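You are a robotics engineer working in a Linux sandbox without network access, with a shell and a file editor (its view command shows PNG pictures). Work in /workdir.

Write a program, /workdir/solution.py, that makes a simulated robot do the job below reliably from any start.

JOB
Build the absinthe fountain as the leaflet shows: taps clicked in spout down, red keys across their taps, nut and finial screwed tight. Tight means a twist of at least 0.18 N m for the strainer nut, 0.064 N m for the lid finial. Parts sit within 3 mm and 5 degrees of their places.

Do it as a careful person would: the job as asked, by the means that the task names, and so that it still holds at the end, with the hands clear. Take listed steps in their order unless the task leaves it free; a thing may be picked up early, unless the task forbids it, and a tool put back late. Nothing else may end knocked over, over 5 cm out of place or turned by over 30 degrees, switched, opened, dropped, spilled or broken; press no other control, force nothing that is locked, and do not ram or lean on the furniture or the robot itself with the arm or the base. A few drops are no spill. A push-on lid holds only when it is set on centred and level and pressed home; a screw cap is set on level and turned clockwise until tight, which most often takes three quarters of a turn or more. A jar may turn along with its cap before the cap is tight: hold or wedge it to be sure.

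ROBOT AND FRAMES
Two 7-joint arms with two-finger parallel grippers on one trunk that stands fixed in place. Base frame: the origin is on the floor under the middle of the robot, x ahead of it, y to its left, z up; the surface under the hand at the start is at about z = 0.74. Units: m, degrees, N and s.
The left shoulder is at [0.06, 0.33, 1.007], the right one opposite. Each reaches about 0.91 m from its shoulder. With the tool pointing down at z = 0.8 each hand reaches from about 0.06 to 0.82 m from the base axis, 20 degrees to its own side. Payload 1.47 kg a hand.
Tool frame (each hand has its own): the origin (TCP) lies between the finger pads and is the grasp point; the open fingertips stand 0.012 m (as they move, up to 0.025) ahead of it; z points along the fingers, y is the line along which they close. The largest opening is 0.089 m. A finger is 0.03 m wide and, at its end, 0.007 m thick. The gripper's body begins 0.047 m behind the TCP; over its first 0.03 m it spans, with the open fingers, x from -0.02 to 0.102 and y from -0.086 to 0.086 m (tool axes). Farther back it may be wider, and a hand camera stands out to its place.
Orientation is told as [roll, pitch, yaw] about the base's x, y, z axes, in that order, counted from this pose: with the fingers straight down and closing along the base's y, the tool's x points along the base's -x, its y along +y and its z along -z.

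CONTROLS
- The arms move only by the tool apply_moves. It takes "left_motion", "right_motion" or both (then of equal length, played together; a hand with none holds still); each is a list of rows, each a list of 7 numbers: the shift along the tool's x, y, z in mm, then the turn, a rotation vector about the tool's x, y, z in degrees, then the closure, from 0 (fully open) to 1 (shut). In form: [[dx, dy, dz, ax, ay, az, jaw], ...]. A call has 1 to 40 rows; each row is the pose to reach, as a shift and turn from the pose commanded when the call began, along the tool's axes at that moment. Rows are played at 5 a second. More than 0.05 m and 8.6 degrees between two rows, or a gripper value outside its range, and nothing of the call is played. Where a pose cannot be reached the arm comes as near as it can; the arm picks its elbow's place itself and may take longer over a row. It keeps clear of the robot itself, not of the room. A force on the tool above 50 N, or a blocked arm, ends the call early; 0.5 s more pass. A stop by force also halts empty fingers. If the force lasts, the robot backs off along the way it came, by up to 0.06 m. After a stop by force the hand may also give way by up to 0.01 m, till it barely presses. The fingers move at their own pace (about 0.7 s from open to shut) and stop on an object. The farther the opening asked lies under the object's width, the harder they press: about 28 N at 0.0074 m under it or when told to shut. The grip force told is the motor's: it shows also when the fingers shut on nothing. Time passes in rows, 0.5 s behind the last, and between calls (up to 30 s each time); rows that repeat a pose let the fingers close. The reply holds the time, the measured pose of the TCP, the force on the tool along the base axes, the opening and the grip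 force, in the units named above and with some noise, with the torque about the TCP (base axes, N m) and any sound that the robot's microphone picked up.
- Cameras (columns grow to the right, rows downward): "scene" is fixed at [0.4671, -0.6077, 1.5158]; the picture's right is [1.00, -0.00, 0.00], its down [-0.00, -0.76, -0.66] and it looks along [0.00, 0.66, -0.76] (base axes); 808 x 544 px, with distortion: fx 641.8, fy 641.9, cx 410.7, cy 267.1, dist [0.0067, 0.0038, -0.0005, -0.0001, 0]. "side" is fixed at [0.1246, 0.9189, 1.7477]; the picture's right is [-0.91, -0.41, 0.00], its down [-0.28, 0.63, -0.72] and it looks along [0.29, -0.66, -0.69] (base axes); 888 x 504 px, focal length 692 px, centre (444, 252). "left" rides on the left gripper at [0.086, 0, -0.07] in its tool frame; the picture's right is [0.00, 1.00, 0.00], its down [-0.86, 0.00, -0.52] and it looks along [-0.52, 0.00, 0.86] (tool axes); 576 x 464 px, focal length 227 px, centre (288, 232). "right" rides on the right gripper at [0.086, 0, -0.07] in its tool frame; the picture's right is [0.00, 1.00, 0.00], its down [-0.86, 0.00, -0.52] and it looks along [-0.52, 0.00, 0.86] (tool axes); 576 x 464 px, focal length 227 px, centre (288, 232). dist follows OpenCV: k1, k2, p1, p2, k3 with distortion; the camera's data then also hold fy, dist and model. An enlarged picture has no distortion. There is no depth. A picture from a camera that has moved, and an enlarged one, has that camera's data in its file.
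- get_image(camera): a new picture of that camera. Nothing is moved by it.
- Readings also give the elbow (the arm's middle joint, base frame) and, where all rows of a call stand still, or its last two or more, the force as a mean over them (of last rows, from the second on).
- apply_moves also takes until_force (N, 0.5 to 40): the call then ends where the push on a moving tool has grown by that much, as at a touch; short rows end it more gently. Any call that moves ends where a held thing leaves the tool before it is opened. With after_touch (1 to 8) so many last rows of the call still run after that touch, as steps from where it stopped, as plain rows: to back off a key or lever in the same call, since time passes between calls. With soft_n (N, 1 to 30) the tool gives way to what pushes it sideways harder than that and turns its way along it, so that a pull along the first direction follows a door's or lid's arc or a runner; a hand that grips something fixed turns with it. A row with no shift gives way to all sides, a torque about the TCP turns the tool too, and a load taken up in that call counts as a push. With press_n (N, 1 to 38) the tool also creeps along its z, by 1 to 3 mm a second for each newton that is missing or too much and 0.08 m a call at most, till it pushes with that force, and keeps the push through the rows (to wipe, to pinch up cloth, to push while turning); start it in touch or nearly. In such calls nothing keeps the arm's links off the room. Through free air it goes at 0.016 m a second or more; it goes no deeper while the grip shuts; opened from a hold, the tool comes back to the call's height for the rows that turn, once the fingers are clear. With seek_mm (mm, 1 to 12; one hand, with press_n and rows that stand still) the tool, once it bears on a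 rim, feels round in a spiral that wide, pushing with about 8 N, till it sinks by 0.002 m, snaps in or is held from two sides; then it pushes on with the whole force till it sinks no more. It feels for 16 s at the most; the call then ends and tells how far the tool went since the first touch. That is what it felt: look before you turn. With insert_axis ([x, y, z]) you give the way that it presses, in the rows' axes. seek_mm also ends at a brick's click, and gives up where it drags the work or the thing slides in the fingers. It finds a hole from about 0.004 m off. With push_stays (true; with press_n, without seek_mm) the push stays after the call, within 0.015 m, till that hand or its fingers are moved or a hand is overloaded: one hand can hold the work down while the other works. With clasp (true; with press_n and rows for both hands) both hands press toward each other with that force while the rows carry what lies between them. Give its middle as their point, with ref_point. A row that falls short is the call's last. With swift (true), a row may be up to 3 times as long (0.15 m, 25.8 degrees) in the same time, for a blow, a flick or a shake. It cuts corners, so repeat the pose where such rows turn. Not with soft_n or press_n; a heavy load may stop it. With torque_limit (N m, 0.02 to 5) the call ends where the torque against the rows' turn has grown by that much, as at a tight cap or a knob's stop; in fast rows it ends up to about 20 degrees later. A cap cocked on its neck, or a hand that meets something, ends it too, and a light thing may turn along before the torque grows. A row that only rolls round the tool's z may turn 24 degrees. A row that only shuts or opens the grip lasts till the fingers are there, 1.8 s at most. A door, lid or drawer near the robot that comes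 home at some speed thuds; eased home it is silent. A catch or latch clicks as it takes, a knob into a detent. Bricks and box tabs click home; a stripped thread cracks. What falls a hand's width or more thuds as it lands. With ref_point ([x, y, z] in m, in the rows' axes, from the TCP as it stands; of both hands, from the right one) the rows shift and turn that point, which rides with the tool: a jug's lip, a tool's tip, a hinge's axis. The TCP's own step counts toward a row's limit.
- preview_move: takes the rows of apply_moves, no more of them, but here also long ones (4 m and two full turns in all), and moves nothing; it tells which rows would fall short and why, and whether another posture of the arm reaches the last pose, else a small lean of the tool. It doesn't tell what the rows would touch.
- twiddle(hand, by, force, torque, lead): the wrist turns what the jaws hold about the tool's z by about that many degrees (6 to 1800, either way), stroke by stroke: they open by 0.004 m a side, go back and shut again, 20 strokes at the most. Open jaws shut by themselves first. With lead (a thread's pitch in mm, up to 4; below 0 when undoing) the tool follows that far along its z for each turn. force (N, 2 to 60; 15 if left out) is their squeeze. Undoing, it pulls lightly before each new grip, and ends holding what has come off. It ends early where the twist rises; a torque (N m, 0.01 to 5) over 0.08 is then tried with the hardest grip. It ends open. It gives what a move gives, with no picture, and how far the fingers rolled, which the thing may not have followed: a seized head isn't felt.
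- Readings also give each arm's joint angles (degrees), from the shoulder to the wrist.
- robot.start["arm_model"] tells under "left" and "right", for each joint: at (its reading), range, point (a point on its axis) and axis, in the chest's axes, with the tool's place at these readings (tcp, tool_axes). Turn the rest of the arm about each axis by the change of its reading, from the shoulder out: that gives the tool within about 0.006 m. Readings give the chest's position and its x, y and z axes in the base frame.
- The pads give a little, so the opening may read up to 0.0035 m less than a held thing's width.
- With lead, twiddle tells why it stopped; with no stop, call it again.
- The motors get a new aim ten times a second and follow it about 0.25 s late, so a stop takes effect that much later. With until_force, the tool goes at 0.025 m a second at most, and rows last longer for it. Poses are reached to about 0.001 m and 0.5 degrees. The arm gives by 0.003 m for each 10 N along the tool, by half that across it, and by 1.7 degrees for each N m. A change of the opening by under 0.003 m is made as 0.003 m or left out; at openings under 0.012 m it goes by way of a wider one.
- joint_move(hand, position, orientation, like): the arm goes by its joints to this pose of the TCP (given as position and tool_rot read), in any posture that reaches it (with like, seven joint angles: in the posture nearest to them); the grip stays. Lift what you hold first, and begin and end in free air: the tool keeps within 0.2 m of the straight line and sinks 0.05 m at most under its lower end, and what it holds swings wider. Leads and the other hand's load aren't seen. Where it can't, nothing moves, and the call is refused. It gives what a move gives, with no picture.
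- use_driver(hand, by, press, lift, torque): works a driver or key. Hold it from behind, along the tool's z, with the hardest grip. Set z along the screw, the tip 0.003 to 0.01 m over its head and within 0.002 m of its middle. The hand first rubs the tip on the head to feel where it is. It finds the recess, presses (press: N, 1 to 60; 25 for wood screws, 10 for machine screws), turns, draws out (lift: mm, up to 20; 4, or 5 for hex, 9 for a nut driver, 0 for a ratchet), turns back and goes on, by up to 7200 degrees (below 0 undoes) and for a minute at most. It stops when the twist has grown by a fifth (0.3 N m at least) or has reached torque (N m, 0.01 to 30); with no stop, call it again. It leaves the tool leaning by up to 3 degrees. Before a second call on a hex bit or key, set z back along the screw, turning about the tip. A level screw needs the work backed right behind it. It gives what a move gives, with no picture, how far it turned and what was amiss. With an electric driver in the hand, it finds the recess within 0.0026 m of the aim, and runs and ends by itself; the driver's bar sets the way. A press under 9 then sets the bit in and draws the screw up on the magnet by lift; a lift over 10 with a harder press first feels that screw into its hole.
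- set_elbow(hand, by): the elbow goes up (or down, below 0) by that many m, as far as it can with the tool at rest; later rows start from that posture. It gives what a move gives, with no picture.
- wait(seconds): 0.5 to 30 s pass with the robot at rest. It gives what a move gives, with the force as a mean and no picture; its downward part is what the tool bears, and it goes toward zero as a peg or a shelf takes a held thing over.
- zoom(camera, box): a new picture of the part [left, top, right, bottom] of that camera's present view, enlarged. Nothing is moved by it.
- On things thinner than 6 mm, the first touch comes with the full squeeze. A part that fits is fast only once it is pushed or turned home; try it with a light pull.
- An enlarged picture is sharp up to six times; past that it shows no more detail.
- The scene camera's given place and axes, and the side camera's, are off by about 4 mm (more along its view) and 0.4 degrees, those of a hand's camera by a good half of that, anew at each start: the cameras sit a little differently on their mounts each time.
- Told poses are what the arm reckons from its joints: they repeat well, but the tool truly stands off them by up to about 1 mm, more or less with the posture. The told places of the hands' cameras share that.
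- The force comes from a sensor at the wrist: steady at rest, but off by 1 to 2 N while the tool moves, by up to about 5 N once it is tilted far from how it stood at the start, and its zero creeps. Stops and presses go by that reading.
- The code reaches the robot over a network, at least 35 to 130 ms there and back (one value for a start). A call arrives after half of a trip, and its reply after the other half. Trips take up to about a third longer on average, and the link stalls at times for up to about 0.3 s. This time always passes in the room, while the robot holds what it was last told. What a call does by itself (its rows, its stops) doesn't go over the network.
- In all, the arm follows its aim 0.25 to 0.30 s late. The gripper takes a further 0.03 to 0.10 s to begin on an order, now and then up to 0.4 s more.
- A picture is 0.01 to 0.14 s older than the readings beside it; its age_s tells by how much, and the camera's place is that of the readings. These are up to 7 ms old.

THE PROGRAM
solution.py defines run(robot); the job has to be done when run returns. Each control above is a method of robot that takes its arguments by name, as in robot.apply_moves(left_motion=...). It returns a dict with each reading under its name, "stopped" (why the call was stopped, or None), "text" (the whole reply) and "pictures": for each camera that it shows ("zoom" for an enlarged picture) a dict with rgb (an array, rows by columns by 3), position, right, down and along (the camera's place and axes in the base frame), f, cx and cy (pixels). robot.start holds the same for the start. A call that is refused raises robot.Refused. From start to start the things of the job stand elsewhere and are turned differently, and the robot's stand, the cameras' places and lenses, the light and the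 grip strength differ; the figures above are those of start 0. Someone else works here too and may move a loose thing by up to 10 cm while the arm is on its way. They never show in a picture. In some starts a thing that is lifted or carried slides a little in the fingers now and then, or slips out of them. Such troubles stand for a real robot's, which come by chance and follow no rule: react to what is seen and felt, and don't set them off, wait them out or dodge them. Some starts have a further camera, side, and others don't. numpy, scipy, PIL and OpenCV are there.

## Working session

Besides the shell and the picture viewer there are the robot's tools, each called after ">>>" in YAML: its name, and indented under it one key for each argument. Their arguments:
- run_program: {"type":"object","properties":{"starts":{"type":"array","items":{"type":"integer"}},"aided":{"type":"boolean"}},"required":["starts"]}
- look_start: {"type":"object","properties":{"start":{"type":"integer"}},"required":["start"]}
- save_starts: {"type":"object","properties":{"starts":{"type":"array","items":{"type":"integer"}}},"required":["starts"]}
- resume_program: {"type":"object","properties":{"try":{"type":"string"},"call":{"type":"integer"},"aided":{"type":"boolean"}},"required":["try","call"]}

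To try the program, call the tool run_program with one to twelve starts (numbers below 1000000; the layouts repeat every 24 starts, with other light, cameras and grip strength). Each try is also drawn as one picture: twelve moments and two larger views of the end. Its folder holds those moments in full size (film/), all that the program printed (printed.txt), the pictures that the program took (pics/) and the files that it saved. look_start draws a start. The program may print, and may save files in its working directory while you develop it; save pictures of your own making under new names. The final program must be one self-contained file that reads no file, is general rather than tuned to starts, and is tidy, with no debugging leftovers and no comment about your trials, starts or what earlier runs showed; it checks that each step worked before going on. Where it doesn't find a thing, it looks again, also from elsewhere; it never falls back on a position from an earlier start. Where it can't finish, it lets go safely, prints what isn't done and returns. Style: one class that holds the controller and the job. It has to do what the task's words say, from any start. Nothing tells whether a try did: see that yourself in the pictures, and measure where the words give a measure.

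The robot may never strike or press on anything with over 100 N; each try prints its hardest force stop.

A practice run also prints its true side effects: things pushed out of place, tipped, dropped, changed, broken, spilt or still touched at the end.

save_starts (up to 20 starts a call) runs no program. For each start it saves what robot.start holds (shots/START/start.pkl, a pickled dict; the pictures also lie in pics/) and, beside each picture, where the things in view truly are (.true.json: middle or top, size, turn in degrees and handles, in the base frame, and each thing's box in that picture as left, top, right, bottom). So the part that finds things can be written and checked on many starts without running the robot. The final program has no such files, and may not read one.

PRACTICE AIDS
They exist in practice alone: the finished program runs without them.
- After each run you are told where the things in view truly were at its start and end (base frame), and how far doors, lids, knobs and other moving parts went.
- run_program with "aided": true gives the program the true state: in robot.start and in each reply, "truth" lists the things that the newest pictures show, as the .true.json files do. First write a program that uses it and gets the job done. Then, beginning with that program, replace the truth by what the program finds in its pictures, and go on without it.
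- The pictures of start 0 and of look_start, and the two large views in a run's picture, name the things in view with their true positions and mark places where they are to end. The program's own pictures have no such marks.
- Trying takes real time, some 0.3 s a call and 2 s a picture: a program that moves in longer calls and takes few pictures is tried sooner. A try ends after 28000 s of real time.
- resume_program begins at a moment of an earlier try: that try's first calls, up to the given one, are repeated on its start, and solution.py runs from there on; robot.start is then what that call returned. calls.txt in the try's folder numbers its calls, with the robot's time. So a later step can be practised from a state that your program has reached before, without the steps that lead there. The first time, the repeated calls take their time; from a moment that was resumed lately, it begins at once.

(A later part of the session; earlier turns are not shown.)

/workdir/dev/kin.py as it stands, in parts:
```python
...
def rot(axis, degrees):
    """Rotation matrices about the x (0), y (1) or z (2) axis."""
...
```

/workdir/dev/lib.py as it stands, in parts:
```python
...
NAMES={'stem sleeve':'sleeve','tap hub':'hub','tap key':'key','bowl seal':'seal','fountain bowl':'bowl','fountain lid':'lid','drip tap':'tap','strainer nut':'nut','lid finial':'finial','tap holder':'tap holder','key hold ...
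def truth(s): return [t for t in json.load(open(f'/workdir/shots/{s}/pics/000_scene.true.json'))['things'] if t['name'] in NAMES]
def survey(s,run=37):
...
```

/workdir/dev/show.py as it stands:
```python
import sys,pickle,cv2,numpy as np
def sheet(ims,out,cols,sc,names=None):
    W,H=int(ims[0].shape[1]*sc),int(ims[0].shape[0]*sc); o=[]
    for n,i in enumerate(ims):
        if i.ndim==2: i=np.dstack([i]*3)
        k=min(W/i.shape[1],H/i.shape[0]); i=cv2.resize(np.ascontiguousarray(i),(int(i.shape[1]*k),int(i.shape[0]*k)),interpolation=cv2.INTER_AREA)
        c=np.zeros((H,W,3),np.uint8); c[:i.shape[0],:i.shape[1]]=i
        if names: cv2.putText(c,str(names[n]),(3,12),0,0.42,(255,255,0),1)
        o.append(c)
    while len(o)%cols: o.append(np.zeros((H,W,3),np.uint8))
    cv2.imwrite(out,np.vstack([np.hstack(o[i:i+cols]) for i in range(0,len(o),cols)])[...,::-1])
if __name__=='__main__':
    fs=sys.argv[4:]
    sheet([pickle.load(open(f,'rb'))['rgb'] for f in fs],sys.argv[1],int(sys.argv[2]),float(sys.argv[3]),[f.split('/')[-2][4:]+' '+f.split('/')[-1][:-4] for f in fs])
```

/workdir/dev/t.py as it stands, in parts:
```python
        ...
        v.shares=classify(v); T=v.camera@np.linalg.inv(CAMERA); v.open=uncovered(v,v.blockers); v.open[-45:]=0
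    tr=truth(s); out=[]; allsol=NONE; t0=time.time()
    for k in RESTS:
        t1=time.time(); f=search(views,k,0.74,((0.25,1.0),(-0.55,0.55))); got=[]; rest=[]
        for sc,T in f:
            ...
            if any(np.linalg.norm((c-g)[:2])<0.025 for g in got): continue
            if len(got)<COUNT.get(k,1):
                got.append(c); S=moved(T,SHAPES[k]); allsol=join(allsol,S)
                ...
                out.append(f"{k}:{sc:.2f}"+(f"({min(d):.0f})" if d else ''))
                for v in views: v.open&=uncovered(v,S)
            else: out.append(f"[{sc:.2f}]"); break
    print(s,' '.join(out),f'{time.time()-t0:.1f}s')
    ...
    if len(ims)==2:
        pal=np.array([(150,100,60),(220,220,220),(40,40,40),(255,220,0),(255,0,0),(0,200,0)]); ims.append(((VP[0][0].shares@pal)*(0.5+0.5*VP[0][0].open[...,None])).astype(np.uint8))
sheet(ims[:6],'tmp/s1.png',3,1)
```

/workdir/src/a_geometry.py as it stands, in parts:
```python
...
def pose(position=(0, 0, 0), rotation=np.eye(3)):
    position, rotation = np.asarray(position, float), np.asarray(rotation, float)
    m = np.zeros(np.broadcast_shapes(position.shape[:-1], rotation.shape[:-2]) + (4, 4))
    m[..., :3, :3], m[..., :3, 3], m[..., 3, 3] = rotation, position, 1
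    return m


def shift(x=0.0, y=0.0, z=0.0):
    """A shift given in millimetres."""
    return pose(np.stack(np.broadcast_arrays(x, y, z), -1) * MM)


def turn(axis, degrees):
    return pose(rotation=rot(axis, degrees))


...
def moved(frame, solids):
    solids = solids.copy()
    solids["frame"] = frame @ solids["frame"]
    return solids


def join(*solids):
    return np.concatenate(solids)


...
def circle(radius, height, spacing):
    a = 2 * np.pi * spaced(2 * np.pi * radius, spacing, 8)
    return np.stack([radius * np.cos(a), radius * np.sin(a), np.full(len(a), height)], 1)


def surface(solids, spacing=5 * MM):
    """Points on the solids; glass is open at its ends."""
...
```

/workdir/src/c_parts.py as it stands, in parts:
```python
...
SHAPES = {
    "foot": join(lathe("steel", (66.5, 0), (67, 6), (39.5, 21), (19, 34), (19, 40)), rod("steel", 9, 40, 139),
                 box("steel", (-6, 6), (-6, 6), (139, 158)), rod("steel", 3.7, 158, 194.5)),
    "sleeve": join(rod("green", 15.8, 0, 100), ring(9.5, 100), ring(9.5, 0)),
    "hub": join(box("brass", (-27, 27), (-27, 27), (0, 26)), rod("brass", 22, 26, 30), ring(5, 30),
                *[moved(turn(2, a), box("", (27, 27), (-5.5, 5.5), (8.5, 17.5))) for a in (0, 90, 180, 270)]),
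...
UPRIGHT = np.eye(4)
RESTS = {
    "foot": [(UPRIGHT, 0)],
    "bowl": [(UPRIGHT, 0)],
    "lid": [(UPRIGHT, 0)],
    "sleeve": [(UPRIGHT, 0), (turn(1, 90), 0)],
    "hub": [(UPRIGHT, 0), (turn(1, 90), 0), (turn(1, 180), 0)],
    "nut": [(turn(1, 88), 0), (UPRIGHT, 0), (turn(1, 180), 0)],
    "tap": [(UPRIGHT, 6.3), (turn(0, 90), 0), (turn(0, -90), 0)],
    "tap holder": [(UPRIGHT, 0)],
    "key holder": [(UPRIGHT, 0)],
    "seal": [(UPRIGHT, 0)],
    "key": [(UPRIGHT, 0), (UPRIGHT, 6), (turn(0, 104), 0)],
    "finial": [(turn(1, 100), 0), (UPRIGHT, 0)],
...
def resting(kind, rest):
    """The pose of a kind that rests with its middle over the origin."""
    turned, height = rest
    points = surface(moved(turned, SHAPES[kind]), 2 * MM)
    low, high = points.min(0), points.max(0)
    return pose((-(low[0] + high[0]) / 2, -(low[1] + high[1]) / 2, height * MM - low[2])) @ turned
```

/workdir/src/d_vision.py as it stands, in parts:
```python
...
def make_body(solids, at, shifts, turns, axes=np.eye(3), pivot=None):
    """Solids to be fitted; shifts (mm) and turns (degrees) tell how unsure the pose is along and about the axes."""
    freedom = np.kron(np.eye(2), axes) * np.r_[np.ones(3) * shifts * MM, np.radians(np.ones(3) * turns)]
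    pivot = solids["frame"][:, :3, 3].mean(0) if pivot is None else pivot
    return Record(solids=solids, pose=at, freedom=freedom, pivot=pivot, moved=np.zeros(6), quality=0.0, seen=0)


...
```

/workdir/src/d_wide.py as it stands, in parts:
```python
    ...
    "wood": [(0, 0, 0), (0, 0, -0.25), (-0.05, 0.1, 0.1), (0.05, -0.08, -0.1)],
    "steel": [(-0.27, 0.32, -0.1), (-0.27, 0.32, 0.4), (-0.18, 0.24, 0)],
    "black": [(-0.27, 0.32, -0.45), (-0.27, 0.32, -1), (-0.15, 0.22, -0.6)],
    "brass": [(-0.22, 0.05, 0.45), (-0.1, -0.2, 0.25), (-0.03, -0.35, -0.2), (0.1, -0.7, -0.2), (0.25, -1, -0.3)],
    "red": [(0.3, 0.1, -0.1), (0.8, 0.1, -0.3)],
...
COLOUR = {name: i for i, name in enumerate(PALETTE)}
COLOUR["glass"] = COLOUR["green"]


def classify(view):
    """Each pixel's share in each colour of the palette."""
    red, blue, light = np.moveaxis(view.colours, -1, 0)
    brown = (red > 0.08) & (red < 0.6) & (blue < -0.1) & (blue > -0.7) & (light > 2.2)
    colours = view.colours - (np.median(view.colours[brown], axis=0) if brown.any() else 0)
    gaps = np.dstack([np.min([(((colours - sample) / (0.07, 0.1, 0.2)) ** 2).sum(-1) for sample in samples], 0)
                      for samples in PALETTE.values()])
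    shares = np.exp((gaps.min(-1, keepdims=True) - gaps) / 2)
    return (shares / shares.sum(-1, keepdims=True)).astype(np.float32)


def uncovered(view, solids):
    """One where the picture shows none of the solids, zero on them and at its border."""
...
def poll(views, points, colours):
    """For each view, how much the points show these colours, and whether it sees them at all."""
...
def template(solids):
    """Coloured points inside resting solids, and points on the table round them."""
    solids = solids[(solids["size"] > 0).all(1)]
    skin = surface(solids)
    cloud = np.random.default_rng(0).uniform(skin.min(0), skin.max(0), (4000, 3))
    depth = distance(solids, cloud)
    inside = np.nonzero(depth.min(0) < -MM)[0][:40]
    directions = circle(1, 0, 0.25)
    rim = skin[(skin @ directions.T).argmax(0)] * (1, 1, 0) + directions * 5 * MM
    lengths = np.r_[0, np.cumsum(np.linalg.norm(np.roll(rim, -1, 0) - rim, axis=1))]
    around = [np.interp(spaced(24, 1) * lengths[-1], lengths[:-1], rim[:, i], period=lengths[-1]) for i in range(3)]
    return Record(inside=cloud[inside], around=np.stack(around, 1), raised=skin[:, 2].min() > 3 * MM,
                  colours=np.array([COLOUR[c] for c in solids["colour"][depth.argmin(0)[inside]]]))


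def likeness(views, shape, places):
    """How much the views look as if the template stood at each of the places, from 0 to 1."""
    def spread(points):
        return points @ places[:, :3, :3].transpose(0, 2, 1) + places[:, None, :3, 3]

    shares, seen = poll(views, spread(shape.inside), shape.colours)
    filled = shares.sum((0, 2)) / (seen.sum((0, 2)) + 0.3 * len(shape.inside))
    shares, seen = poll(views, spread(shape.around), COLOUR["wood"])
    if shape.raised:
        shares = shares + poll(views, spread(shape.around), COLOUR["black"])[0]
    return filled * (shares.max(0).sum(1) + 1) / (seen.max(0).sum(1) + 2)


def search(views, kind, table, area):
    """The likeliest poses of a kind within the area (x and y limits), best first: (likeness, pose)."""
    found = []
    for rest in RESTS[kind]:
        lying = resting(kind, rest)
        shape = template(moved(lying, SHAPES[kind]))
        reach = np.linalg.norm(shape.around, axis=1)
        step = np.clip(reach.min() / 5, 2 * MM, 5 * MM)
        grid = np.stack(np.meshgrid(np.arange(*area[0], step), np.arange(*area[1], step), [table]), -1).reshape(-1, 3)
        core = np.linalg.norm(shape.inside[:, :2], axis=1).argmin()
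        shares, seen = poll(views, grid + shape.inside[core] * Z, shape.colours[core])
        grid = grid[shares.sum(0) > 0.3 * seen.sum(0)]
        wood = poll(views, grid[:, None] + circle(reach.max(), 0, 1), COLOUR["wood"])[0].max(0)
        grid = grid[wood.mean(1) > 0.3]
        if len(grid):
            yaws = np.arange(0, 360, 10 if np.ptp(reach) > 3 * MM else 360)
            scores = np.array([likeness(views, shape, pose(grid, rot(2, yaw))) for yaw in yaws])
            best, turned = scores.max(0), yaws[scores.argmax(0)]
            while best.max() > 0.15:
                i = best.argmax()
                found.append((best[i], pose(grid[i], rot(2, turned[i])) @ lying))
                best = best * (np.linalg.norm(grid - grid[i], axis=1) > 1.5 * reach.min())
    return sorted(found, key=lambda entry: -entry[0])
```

View /workdir/tmp/s1.png

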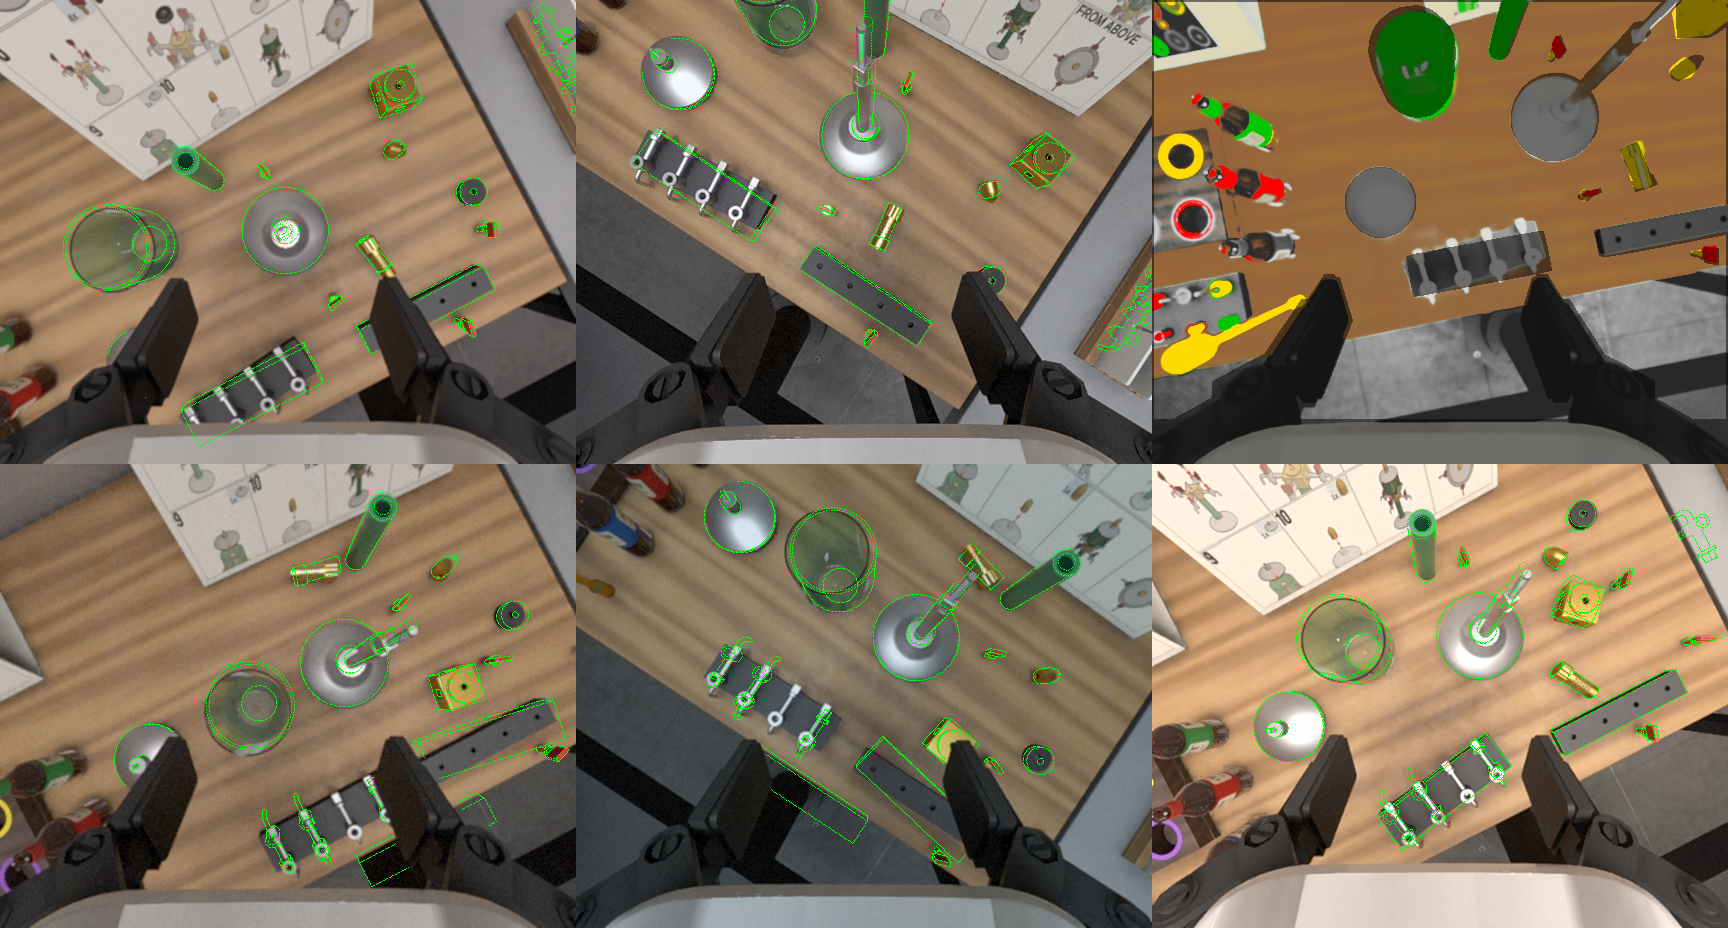

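```bash
cd /workdir && python3 - <<'E'
import re
p='src/d_wide.py'; s=open(p).read()
s=s.replace('''    "steel": [(-0.27, 0.32, -0.1), (-0.27, 0.32, 0.4), (-0.18, 0.24, 0)],
    "black": [(-0.27, 0.32, -0.45), (-0.27, 0.32, -1), (-0.15, 0.22, -0.6)],
''','''    "steel": [(-0.27, 0.32, 0.4), (-0.27, 0.32, -0.1), (-0.18, 0.24, 0), (-0.27, 0.32, -0.5), (-0.15, 0.22, -0.6)],
''').replace('''COLOUR["glass"] = COLOUR["green"]''','''COLOUR.update(glass=COLOUR["green"], black=COLOUR["steel"])''')
i=s.index('def search(')
s=s[:i]+'''def cells(area, step, height):
    return np.stack(np.meshgrid(np.arange(*area[0], step), np.arange(*area[1], step), [height], indexing="ij"), -1)[:, :, 0]


def bare(views, points):
    """Whether some view sees wood through each point."""
    return poll(views, points, COLOUR["wood"])[0].max(0) > 0.6


def table_top(views, table):
    """The x and y limits of the wooden top, as far as the views show it."""
    grid = cells(WORKSPACE, 5 * MM, table)
    patches, _ = ndimage.label(ndimage.binary_opening(bare(views, grid), iterations=2))
    top = grid[patches == np.bincount(patches[patches > 0], minlength=2).argmax()]
    return np.stack([top.min(0), top.max(0)], 1)[:2]


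def search(views, kind, table, area):
    """The likeliest poses of a kind within the area (x and y limits), best first: (likeness, pose)."""
    found = []
    for rest in RESTS[kind]:
        lying = resting(kind, rest)
        shape = template(moved(lying, SHAPES[kind]))
        reach = np.linalg.norm(shape.around, axis=1)
        grid = cells(area, np.clip(reach.min() / 5, 2 * MM, 5 * MM), table).reshape(-1, 3)
        core = np.linalg.norm(shape.inside[:, :2], axis=1).argmin()
        shares, seen = poll(views, grid + shape.inside[core] * Z, shape.colours[core])
        grid = grid[shares.sum(0) > 0.3 * seen.sum(0)]
        grid = grid[bare(views, grid[:, None] + circle(reach.max() + 0.02 * shape.raised, 0, 1)).mean(1) > 0.3]
        yaws = np.arange(0, 360, 15 if np.ptp(reach) > 3 * MM else 360)
        scores = np.array([likeness(views, shape, pose(grid, rot(2, yaw))) for yaw in yaws])
        best, turned = scores.max(0), yaws[scores.argmax(0)]
        while len(grid) and best.max() > 0.2:
            i = best.argmax()
            near = pose(grid[i], rot(2, turned[i])) @ NEARBY
            for _ in range(3):
                scores = likeness(views, shape, near)
                near = near[scores.argmax()] @ NEARBY
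            found.append((scores.max(), near[len(near) // 2] @ lying))
            best = best * (np.linalg.norm(grid - grid[i], axis=1) > 1.5 * reach.min()) * (best > best[i] - 0.3)
    return sorted(found, key=lambda entry: -entry[0])
'''
s=s.replace('''

def classify(''','''WORKSPACE = ((0.25, 1.0), (-0.55, 0.55))
NEARBY = np.array([shift(x, y) @ turn(2, a) for x, y, a in product((-1, 0, 1), (-1, 0, 1), (-3, 0, 3))])


def classify(''')
s=s.replace('''    return filled * (shares.max(0).sum(1) + 1) / (seen.max(0).sum(1) + 2)''','''    clear = (shares.max(0).sum(1) + 1) / (seen.max(0).sum(1) + 2)
    shares, seen = poll(views, spread(shape.above), COLOUR["wood"])
    return filled * clear * (shares.max(0).sum(1) + 2) / (seen.max(0).sum(1) + 2)''')
s=s.replace('''around=np.stack(around, 1), raised=skin[:, 2].min() > 3 * MM,
''','''around=np.stack(around, 1), raised=skin[:, 2].min() > 3 * MM,
                  above=rim[::4] * 0.7 + Z * (skin[:, 2].max() + np.linalg.norm(rim, axis=1).min() + 0.02),
''')
s=s.replace('''    def spread(points):
        return points @ places[:, :3, :3].transpose(0, 2, 1) + places[:, None, :3, 3]''','''    def spread(points):
        return points @ places[:, :3, :3].transpose(0, 2, 1) + places[:, None, :3, 3]''')
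open(p,'w').write(s)
p='src/c_parts.py'; s=open(p).read()
s=s.replace('''    "tap": [(UPRIGHT, 6.3), (turn(0, 90), 0), (turn(0, -90), 0)],
    "tap holder": [(UPRIGHT, 0)],
    "key holder": [(UPRIGHT, 0)],
''','''    "tap holder": [(UPRIGHT, 0)],
    "key holder": [(UPRIGHT, 0)],
    "tap": [(turn(0, 90), 0), (turn(0, -90), 0)],
''')
open(p,'w').write(s)
p='dev/t.py'; s=open(p).read()
s=s.replace("t0=time.time()\n","t0=time.time(); area=table_top(views,0.74); print(np.round(area,3).ravel())\n").replace("((0.25,1.0),(-0.55,0.55))","area").replace("        t1=time.time(); f=","        if k=='tap': continue\n        t1=time.time(); f=").replace("(150,100,60),(220,220,220),(40,40,40)","(150,100,60),(220,220,220)")
s=s.replace("            if len(got)<","            if len(got)<").replace("""                for v in views: v.open&=uncovered(v,S)""","""                for v in views: v.open&=uncovered(v,S)
                if time.time()-t1>1: out.append(f'<{time.time()-t1:.1f}s>')""")
open(p,'w').write(s)
E
python3 dev/t.py 3 6 0 1 2 4 5 7
```

```text
[ 0.345  0.995 -0.37   0.545]
3 foot:0.77 [0.67] bowl:0.75(9) lid:0.83(2) [0.57] sleeve:0.70(6) [0.61] hub:0.85(1) <1.4s> [0.64] nut:0.82(2) [0.59] tap holder:0.57(297) <4.6s> [0.57] key holder:0.50 <5.7s> [0.48] seal:0.83(2) key:0.74(1) <3.1s> key:0.64(1) <3.1s> key:0.56(0) <3.1s> key:0.53(481) <3.1s> [0.46] finial:0.85(5) 17.5s
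[ 0.445  0.995 -0.42   0.545]
6 foot:0.81 [0.70] bowl:0.68(11) lid:0.84(3) [0.67] sleeve:0.77(0) [0.35] hub:0.87(2) <2.2s> [0.65] nut:0.85(2) <1.1s> [0.64] tap holder:0.84 <4.8s> [0.68] key holder:0.81(1) <4.4s> [0.68] seal:0.83(1) key:0.81(0) <2.2s> key:0.79(0) <2.2s> key:0.73(3) <2.2s> key:0.50(587) <2.2s> finial:0.85(4) [0.76] 16.7s
[ 0.345  0.995 -0.32   0.545]
0 foot:0.68 [0.61] bowl:0.72(8) lid:0.57(282) [0.50] sleeve:0.77(3) [0.35] hub:0.88(4) <1.5s> [0.51] nut:0.73(3) [0.52] tap holder:0.69(11) <5.9s> [0.63] key holder:0.78 <5.2s> [0.69] seal:0.80(1) [0.68] key:0.77(3) <2.7s> key:0.70(1) <2.7s> key:0.62(1) <2.7s> key:0.51(2) <2.7s> [0.43] finial:0.84(4) 18.0s
[ 0.345  0.995 -0.42   0.545]
1 foot:0.76 [0.68] bowl:0.76(6) lid:0.82(0) [0.52] sleeve:0.57(1) [0.34] hub:0.84(4) <1.2s> [0.62] nut:0.80(2) [0.64] tap holder:0.58(282) <4.2s> [0.58] key holder:0.48 <3.5s> [0.48] seal:0.83(1) [0.57] key:0.74(1) <3.3s> key:0.68(2) <3.3s> key:0.66(119) <3.3s> key:0.59(537) <3.3s> [0.43] finial:0.82(1) [0.70] 14.6s
[ 0.395  0.995 -0.42   0.545]
2 foot:0.79 [0.66] bowl:0.69(4) lid:0.83(3) [0.68] sleeve:0.84(2) [0.31] hub:0.75(5) <2.1s> [0.62] nut:0.80(2) <1.3s> [0.56] tap holder:0.79 <5.3s> [0.66] key holder:0.76(15) <4.4s> [0.66] seal:0.82(0) [0.59] key:0.79(2) <2.8s> key:0.78(1) <2.8s> key:0.77(2) <2.8s> key:0.71(1) <2.8s> [0.55] finial:0.85(4) 18.2s
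[ 0.345  0.995 -0.275  0.545]
4 foot:0.70 [0.69] bowl:0.73(9) lid:0.80(5) [0.61] sleeve:0.83(3) [0.33] hub:0.70(10) <1.1s> [0.62] nut:0.81(2) [0.64] tap holder:0.75(6) <4.2s> [0.66] key holder:0.80 <3.3s> [0.68] seal:0.83(2) key:0.80(2) <1.3s> key:0.77(2) <1.3s> key:0.75(0) <1.3s> key:0.71(1) <1.3s> [0.58] finial:0.84(3) [0.58] 12.1s
[ 0.345  0.995 -0.42   0.545]
5 foot:0.67 [0.66] bowl:0.77(5) lid:0.63(261) [0.56] sleeve:0.71(2) [0.32] hub:0.85(4) <1.5s> [0.51] nut:0.68(764) [0.68] tap holder:0.63(44) <5.1s> [0.60] key holder:0.73 <5.4s> [0.61] seal:0.80(3) [0.62] key:0.79(2) <3.5s> key:0.77(1) <3.5s> key:0.68(1) <3.5s> key:0.60(333) <3.5s> [0.59] finial:0.86(3) 18.3s
[ 0.39   0.995 -0.27   0.545]
7 foot:0.71 [0.64] bowl:0.60(10) [0.34] lid:0.69(280) [0.67] sleeve:0.87(1) [0.34] hub:0.88(1) <1.4s> [0.65] nut:0.76(3) [0.54] tap holder:0.71(26) <4.4s> [0.70] key holder:0.84 <3.2s> [0.68] seal:0.85(0) key:0.79(1) <1.5s> key:0.77(1) <1.5s> key:0.76(1) <1.5s> key:0.58(1) <1.5s> [0.43] finial:0.68(3) [0.59] 12.6s
```

```bash
cd /workdir && python3 - <<'E'
p='src/d_wide.py'; s=open(p).read()
s=s.replace('''    clear = (shares.max(0).sum(1) + 1) / (seen.max(0).sum(1) + 2)
    shares, seen = poll(views, spread(shape.above), COLOUR["wood"])
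    return filled * clear * (shares.max(0).sum(1) + 2) / (seen.max(0).sum(1) + 2)''','''    return filled * (shares.max(0).sum(1) + 1) / (seen.max(0).sum(1) + 2)''')
s=s.replace('''                  above=rim[::4] * 0.7 + Z * (skin[:, 2].max() + np.linalg.norm(rim, axis=1).min() + 0.02),
''','')
open(p,'w').write(s)
E
cat > dev/t.py <<'E'
from lib import *
import time
for s in map(int,sys.argv[1:]):
    VP=survey(s); views=[v for v,P in VP]
    for v,P in VP:
        v.shares=classify(v); v.open=uncovered(v,v.blockers); v.open[-45:]=0
    tr=truth(s); out=[]; t0=time.time(); area=table_top(views,0.74); tf=0
    for k in RESTS:
        if k=='tap': continue
        f=search(views,k,0.74,area)[:COUNT.get(k,1)+3]; res=[]; t1=time.time()
        for sc,T in f:
            b=make_body(SHAPES[k],T,(3,3,0.5),(0,0,8)); fit(views,[b],1.2*MM); c=surface(moved(b.pose,SHAPES[k])); c=(c.max(0)+c.min(0))/2
            d=[np.linalg.norm((np.array(t['centre'])-c)[:2])*1000 for t in tr if NAMES[t['name']]==k]
            res.append((sc*b.quality,f"{sc:.2f}*{b.quality:.2f}"+(f"({min(d):.0f})" if d else ''),b.pose,c))
        tf+=time.time()-t1
        res.sort(key=lambda r:-r[0]); got=[]; o=k+':'
        for r in res:
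            if any(np.linalg.norm((r[3]-g)[:2])<0.025 for g in got): continue
            if len(got)==COUNT.get(k,1): o+=f'[{r[1]}]'; break
            got.append(r[3]); o+=r[1]; S=moved(r[2],SHAPES[k])
            for v in views: v.open&=uncovered(v,S); v.blockers=join(v.blockers,S[S['colour']!='glass'])
        out.append(o)
    print(s,' '.join(out),f'{time.time()-t0:.1f}s fit {tf:.1f}')
E
(python3 dev/t.py 0 1 2 3 > tmp/o1 & OMP_NUM_THREADS=1 python3 dev/t.py 4 5 6 7 > tmp/o2; wait; cat tmp/o1 tmp/o2); env | grep -i thread
```

```text
0 foot:0.82*0.72[0.62*0.24] bowl:0.76*0.65(2) lid:0.83*0.83(1)[0.69*0.27(233)] sleeve:0.87*0.62(2)[0.36*0.30(387)] hub:0.87*0.66(3) nut:0.78*0.59(1)[0.56*0.33(30)] tap holder:0.78*0.66(0)[0.70*0.64(300)] key holder:0.84*0.81[0.74*0.61] seal:0.82*0.80(2) key:0.79*0.71(3)0.71*0.75(1)0.63*0.73(1)0.79*0.56(2) finial:0.85*0.67(7)[0.58*0.45(700)] 17.4s fit 8.1
1 foot:0.80*0.73[0.68*0.20] bowl:0.78*0.69(1) lid:0.84*0.81(0)[0.69*0.33(263)] sleeve:0.87*0.62(1)[0.41*0.25(34)] hub:0.84*0.72(1)[0.62*0.25(270)] nut:0.82*0.55(2)[0.65*0.41(27)] tap holder:0.81*0.67(1)[0.66*0.57(267)] key holder:0.82*0.73[0.72*0.59] seal:0.84*0.75(1) key:0.75*0.71(0)0.76*0.63(1)0.69*0.67(1)0.66*0.61(1) finial:0.85*0.64(5)[0.71*0.36(698)] 25.0s fit 10.5
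2 foot:0.80*0.74[0.64*0.24] bowl:0.80*0.71(0) lid:0.85*0.82(0)[0.70*0.26(313)] sleeve:0.87*0.66(1)[0.45*0.35(34)] hub:0.75*0.73(2)[0.58*0.35(114)] nut:0.82*0.77(1)[0.59*0.41(31)] tap holder:0.85*0.75[0.68*0.51] key holder:0.85*0.84(1)[0.74*0.66(38)] seal:0.82*0.79(1) key:0.81*0.68(2)0.82*0.67(1)0.78*0.66(1)0.72*0.55(1) finial:0.87*0.77(4)[0.58*0.43(663)] 24.9s fit 11.3
3 foot:0.82*0.74[0.72*0.21] bowl:0.79*0.70(1)[0.48*0.15(92)] lid:0.85*0.87(1)[0.68*0.31(165)] sleeve:0.86*0.72(1)[0.68*0.24(34)] hub:0.87*0.74(1)[0.65*0.26(162)] nut:0.83*0.79(1) tap holder:0.82*0.72(1)[0.70*0.57(264)] key holder:0.84*0.75[0.73*0.59] seal:0.83*0.79(1)[0.54*0.41(767)] key:0.76*0.73(1)0.67*0.49(2)0.64*0.43(475) finial:0.87*0.76(7) 22.6s fit 11.0
4 foot:0.81*0.70[0.71*0.24] bowl:0.74*0.63(2) lid:0.83*0.83(2)[0.69*0.26(221)] sleeve:0.88*0.60(2)[0.45*0.29(36)] hub:0.70*0.66(2)[0.64*0.23(213)] nut:0.83*0.57(1)[0.66*0.42(31)] tap holder:0.79*0.63(1)[0.67*0.42(59)] key holder:0.84*0.79[0.73*0.62] seal:0.84*0.74(2) key:0.78*0.69(1)0.78*0.66(1)0.72*0.71(1)0.81*0.62(2) finial:0.84*0.73(3)[0.63*0.40(654)] 14.9s fit 7.7
5 foot:0.80*0.76[0.67*0.23] bowl:0.81*0.72(1) lid:0.84*0.84(1)[0.68*0.33(244)] sleeve:0.79*0.76(1)[0.53*0.26(34)] hub:0.85*0.75(0)[0.60*0.26(228)] nut:0.71*0.58(2)[0.64*0.37(743)] tap holder:0.84*0.73(1)[0.68*0.62(320)] key holder:0.83*0.79[0.75*0.67] seal:0.81*0.81(1) key:0.80*0.72(1)0.79*0.68(1)0.73*0.73(0)0.68*0.69(0) finial:0.87*0.73(3)[0.73*0.40(524)] 27.2s fit 9.8
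6 foot:0.81*0.74[0.71*0.18] bowl:0.78*0.66(2) lid:0.85*0.81(1)[0.71*0.27(296)] sleeve:0.84*0.75(0)[0.57*0.36(35)] hub:0.87*0.73(1)[0.66*0.29(313)] nut:0.86*0.77(0)[0.67*0.34(616)] tap holder:0.86*0.76[0.70*0.53] key holder:0.84*0.87(1)[0.72*0.60(38)] seal:0.84*0.81(0)[0.65*0.39(533)] key:0.81*0.75(1)0.81*0.73(1)0.74*0.67(1)0.60*0.43(591) finial:0.86*0.76(4)[0.83*0.43(672)] 22.0s fit 9.5
7 foot:0.82*0.72[0.71*0.25] bowl:0.72*0.71(2) lid:0.82*0.85(2)[0.71*0.27(275)] sleeve:0.88*0.70(1)[0.57*0.32(35)] hub:0.89*0.74(1)[0.66*0.23(240)] nut:0.77*0.58(1)[0.55*0.44(26)] tap holder:0.82*0.74(1)[0.68*0.67(247)] key holder:0.85*0.91[0.71*0.65] seal:0.86*0.80(0) key:0.80*0.69(0)0.78*0.70(1)0.78*0.68(1)0.77*0.63(1) finial:0.82*0.55(2)[0.65*0.41(545)] 23.0s fit 11.0
```

```bash
cd /workdir && for n in 13 14 23 24 28 29; do echo "--- e$n"; cat dev/e$n.py; done; grep -l snap runs/*/printed.txt; f=$(grep -l snap runs/*/printed.txt | tail -1); cut -c1-190 $f | tail -24
```

```text
--- e13
def run(robot):
    x=X(robot); F=np.array([0.617,0.038,0.74]); x.jaw={'left':1,'right':1}
    both(x,[-0.002,0,0],[0.0,0,0])
    x.grip('left',0.03); x.grip('right',0.06)
    p,Q=x.pose('right'); x.go('right',(at(p,Q,0.14),Q))
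    p,Q=x.pose('left'); x.go('left',(p+UP*0.06,Q))
    x.pic('left','a0',F+[-0.06,0,0.153],0.06); x.pic('right','a1',F+[-0.06,0,0.153],0.08)
    K=np.array([0.484,-0.231,0.74]); Q=Qy(-24)
    x.go('right',([0.5,-0.22,0.95],Qy(-60,40)),(K+UP*0.12,Q)); x.grip('right',0.025)
    x.go('left',([0.45,0.3,1.05],Qy(0)))
    x.pic('right','k0',K+UP*0.016,0.04)
    fine(x,'right',K+UP*(0.020+0.025),Q); x.pic('right','k1',K+UP*0.016,0.04)
    x.grip('right',0); x.pic('right','k2',K+UP*0.016,0.04)
    x.go('right',(K+UP*0.24,Q),step=0.02); x.pic('right','k3',K+UP*0.21,0.04)
    V=np.array([0.543,0.0355,0.893]); Q=Qy(-88)
    fine(x,'right',V+UP*(0.010+0.045+0.005),Q);x.pic('right','k4',V+UP*0.016,0.04)
    Ql=Qy(-70,70); x.go('left',([0.45,0.3,1.05],Qy(60,40)))
    Ql=Qy(110,75); x.go('left',(x.aim('left',V+UP*0.01,0.22,Ql),Ql)); x.pic('left','k5',V+UP*0.016,0.05)
--- e14
def run(robot):
    x=X(robot); F=np.array([0.608,0.039,0.74]); x.jaw={'left':0.66,'right':1}
    V=np.array([0.534,0.0365,0.893]); Q=Qy(-88)
    fine(x,'right',V+UP*(0.010+0.045+0.005),Q);x.pic('right','k4',V+UP*0.016,0.04); x.pic('left','k5',V+UP*0.016,0.05)
    x.go('right',(V+UP*0.030,Q),step=0.002,until_force=3); x.pic('left','k6',V+UP*0.016,0.05)
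    x.go('right',(V+UP*0.030,Q),step=0.001,until_force=10); x.pic('left','k7',V+UP*0.016,0.05)
    x.grip('right',0.025); x.go('right',(V+UP*0.12,Q)); x.pic('left','k8',V+UP*0.016,0.05); x.pic('right','k9',V+UP*0.016,0.05)
    x.go('left',([0.45,0.3,1.05],Qy(60,40)),([0.45,0.3,1.05],Qy(0,0)))
    S=np.array([0.542,-0.246,0.74]); Q=Qy(0)
    x.grip('right',0.06)
    x.go('right',(S+UP*0.2,Q),(S+UP*0.07,Q)); x.pic('right','s0',S,0.05); fine(x,'right',S+UP*0.0255,Q); x.grip('right',0); x.pic('right','s1',S,0.05)
    x.go('right',(S+UP*0.24,Q),step=0.02); fine(x,'right',F+UP*(0.2+0.0255),Q); x.pic('right','s2',F+UP*0.19,0.05)
    x.go('right',(F+UP*0.18,Q),step=0.002,until_force=3); x.pic('right','s3',F+UP*0.17,0.05)
    x.grip('right',0.06); x.go('right',(F+UP*0.28,Q)); x.pic('right','s4',F+UP*0.17,0.05)
    x.go('right',([0.45,-0.3,1.05],Q))
    B=np.array([0.7,0.233,0.74]); x.grip('left',0.04); Q=Qy(0,0)
    g=B+[0,0.050,0.085-0.005]
    x.go('left',(g+UP*0.08,Q)); x.pic('left','b0'); fine(x,'left',g,Q); x.grip('left',0); x.pic('left','b1')
    x.go('left',(g+UP*0.22,Q),step=0.02); x.pic('left','b2')
    g=F+[0,0.050,0.085-0.005+0.203]; fine(x,'left',g,Q); x.pic('left','b3'); x.pic('left','b4',F+UP*0.2,0.05)
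    Qr=Qy(-90,90); x.go('right',([0.6,-0.2,0.98],Qy(-90,50)),([0.6,-0.14,0.87],Qr)); x.pic('right','b5',F+UP*0.22,0.08)
--- e23
def run(robot):
    x=Y(robot,{'left':0.66,'right':1}); F=np.array([0.6075,0.039,0.74]); h='right'; x.sl=400
    Q=Qy(-146,20); off=at(UP*(0.068-0.008),Q,0.012); G=pose(F+off,Q)
    x.go(h,sh(G,UP*0.2),hold=1)
    x.go(h,sh(G,UP*0.175),step=0.002,until_force=3)
    z=x.tool(h)[2,3]-G[2,3]; G=sh(G,UP*z); print(z)
    arc=lambda a,b,s,j:[(spin(G,F,t),j) for t in np.linspace(a,b,int(math.ceil(abs(b-a)/s))+1)[1:]]
    x.play(h,arc(0,50,8,1),say=False); G=sh(G,-UP*0.0007)
    for i in range(22):
        r=x.play(h,arc(50,-50,7,1),torque_limit=0.08)
        if r['stopped']: break
        G=sh(G,-UP*0.0015*100/360); o=1-0.036/0.0887
        x.play(h,[(x.aim[h],o)]*2+arc(-50,50,24,o)+[(spin(G,F,50),o)]*2+[(spin(G,F,50),1)]*2,say=False,swift=True)
    print('strokes',i)
--- e24
def run(robot):
    x=Y(robot,{'left':0.66,'right':1}); F=np.array([0.6078,0.039,0.74]); h='right'; x.sl=100
    x.grip(h,0.036); G=spin(x.aim[h],F,60); x.go(h,G); x.grip(h,0)
    for a in (1,2,3,4,6,8,10,14,18,24,30):
        x.play(h,[(spin(G,F,-a),1)]*2)
    x.grip(h,0.036); x.go(h,sh(x.aim[h],UP*0.09)); x.hop(h,pose([0.5,-0.25,1.1],Qy(-146,0)))
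    h='left'; L=np.array([0.547,0.33,0.74]); Q=Qy(180,10); off=at(UP*0.033,Q,0.018)
    x.grip(h,0.045); x.hop(h,pose(L+off+UP*0.08,Q)); x.pic(h,'l0',L+UP*0.02,0.08); x.go(h,pose(L+off,Q),hold=1); x.grip(h,0); x.pic(h,'l1')
    x.go(h,pose(L+off+UP*0.28,Q),step=0.03); x.go(h,pose(F+off+UP*0.28,Q),hold=1); x.pic(h,'l2')
    x.pic('scene','l3',F+UP*0.27,0.12)
    x.go(h,pose(F+off+UP*0.25,Q),step=0.002,until_force=3); print(x.tool(h)[:3,3]-off-F)
    x.grip(h,0.045); x.go(h,sh(x.aim[h],UP*0.05)); x.pic(h,'l4'); x.pic(h,'l5',F+UP*0.3,0.03);x.pic('scene','l6',F+UP*0.27,0.12)
--- e28
def run(robot):
    x=Y(robot,{'left':0.5,'right':1}); F=np.array([0.6086,0.0394,0.74]); h='right'; x.sl=40
    arc=lambda G,a,b,s,j:[(spin(G,F,t),j) for t in np.linspace(a,b,int(math.ceil(abs(b-a)/s))+1)[1:]]
    G=x.aim[h]
    x.play(h,[(G,1)]*5,press_n=4,insert_axis=[float(v) for v in G[:3,:3].T@-UP])
    G=x.aim[h]
    x.play(h,arc(G,0,20,5,1)); x.play(h,arc(G,20,-35,5,1))
    x.grip(h,0.04); x.go(h,sh(x.aim[h],UP*0.04)); x.pic(h,'f0',F+UP*0.31,0.04)
    Q=Qy(-146,30); G=pose(F+at(UP*(0.305+0.012),Q,0.020),Q); x.go(h,sh(G,UP*0.04)); x.pic(h,'f1',F+UP*0.31,0.04); x.go(h,G,hold=1)
    o=1-0.034/0.0887
    x.play(h,arc(G,0,40,8,o)); x.grip(h,0)
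    for i in range(36):
        r=x.play(h,arc(G,40,-40,5,1)+[(spin(G,F,-40),1)],torque_limit=0.05,say=(i%4==0))
        if r['stopped']: x.say(h); break
        G=sh(G,-UP*0.001*80/360)
        x.play(h,[(x.aim[h],o)]*2+arc(G,-40,40,20,o)+[(spin(G,F,40),o)]*2+[(spin(G,F,40),1)]*2,say=False,swift=True)
    print('strokes',i);x.pic(h,'f2',F+UP*0.31,0.04)
--- e29
def run(robot):
    x=Y(robot,{'left':0.5,'right':1}); F=np.array([0.6081,0.0398,0.74]); h='right'; x.sl=40
    arc=lambda G,a,b,s,j:[(spin(G,F,t),j) for t in np.linspace(a,b,int(math.ceil(abs(b-a)/s))+1)[1:]]
    x.grip(h,0.034,False); o=1-0.034/0.0887
    Q=Qy(-146,30); G=pose(F+at(UP*(0.299+0.012),Q,0.020),Q)
    x.aim[h]=x.tool(h); x.go(h,spin(G,F,40),hold=1); x.grip(h,0)
    for i in range(22):
        rows=[(x.aim[h],1)]*2+[(sh(T,-UP*0.0025),j) for T,j in arc(G,40,-40,8,1)]; rows+=[rows[-1]]*2
        r=x.play(h,rows)
        if r['stopped'] or r[h+'_moment'][2]>0.09: break
        G=sh(G,-UP*0.001*80/360)
        x.play(h,[(spin(G,F,-40),1),(spin(G,F,-40),o),(spin(G,F,-40),o)]+arc(G,-40,40,20,o)+[(spin(G,F,40),o)]*2+[(spin(G,F,40),1)]*2,say=False,swift=True)
    print('strokes',i);x.pic(h,'f2',F+UP*0.31,0.04)
runs/015_start0/printed.txt
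runs/017_start0/printed.txt
t=93.3 left p=[0.5044, 0.0396, 0.9109] r=[-0.1, -0.1, -0.4] F=[0.0, -0.4, -0.2] M=[0.05, 0.03, 0.01] w=0.0061 g=27.1 err=[ 0.2 -0.4 -0.1]  
t=96.1 left p=[0.5187, 0.0402, 0.9106] r=[-0.1, -0.1, 0.1] F=[-0.8, -0.6, 0.3] M=[0.07, 0.04, -0.01] w=0.0061 g=27.3 err=[-1.5  0.2 -0.4] stopped in row 8 (left hand): the force on the tool 
t=98.0 right p=[0.5808, -0.1214, 0.8399] r=[29.6, 89.8, -60.8] F=[0.1, 0.1, 0.0] M=[0.0, 0.06, 0.03] w=0.06 g=0.1   
t=99.2 right p=[0.6199, -0.01, 0.8562] r=[-1.1, 80.1, -90.9] F=[-0.3, 0.0, 0.1] M=[-0.02, 0.06, -0.03] w=0.06 g=0.0 err=[-0.1 -0.8 -0.5]  
t=101.3 right p=[0.6202, 0.0317, 0.849] r=[-1.0, 80.3, -91.1] F=[0.2, 0.1, 0.0] M=[0.0, 0.07, 0.05] w=0.06 g=0.0 err=[ 0.2 -0.4 -0.4]  
t=102.8 right p=[0.6202, 0.0315, 0.8493] r=[-0.3, 80.3, -90.5] F=[2.8, 0.8, 0.0] M=[0.02, 0.04, 0.03] w=0.0316 g=27.8   
[0.5191, 0.0397, 0.9103] [-0.1, 0.1, 0.1] [-4.2, -0.5, 1.0] 0.0061 | [0.6197, 0.0313, 0.8493] [4.6, 1.4, 0.0] 0.0316 [] 
[0.5194, 0.0396, 0.9109] [-0.1, 0.4, 0.0] [-6.2, -0.6, 1.1] 0.0061 | [0.6192, 0.0313, 0.8491] [5.3, 1.1, -0.1] 0.0316 [] 
[0.5196, 0.0393, 0.9097] [0.0, 0.5, -0.1] [-8.8, -0.4, 1.6] 0.0061 | [0.619, 0.0313, 0.8491] [10.5, 3.0, -0.1] 0.0316 [] 
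[0.5198, 0.0391, 0.9093] [0.0, 0.8, -0.1] [-10.9, -0.2, 1.2] 0.0061 | [0.619, 0.0314, 0.8491] [13.4, 4.3, 0.0] 0.0316 [] 
[0.5199, 0.0391, 0.9086] [0.1, 1.1, -0.1] [-15.3, 0.4, 2.5] 0.0061 | [0.6188, 0.0314, 0.8491] [18.8, 6.0, 0.0] 0.0316 [] 
[0.5198, 0.038, 0.9083] [0.0, 1.3, -0.1] [-17.0, 0.4, 2.5] 0.0061 | [0.6184, 0.0311, 0.8491] [19.8, 5.5, -0.6] 0.0316 [] 
[0.5201, 0.0367, 0.9075] [-0.1, 1.5, -0.1] [-19.6, 0.0, 1.9] 0.0064 | [0.6175, 0.0306, 0.8491] [21.9, 7.0, -0.6] 0.0316 [] 
[0.521, 0.0366, 0.9071] [-0.1, 1.5, -0.1] [-20.8, -1.1, 2.4] 0.0064 | [0.617, 0.0303, 0.8491] [26.0, 8.6, -1.5] 0.0316 [] 
[0.5212, 0.0361, 0.907] [-0.1, 1.8, -0.1] [-24.2, -0.7, 2.3] 0.0064 | [0.6167, 0.03, 0.8493] [27.8, 7.9, -1.6] 0.0316 [] 
[0.521, 0.0354, 0.9071] [-0.2, 1.9, -0.1] [-26.7, -0.5, 3.2] 0.0064 | [0.6158, 0.0297, 0.8492] [30.0, 8.6, -2.0] 0.0313 [] 
[0.5217, 0.0348, 0.9072] [-0.2, 1.9, -0.1] [-30.6, -0.4, 5.9] 0.0064 | [0.6154, 0.0293, 0.8493] [33.8, 9.9, -3.2] 0.0313 ['heard: snap'] 
```

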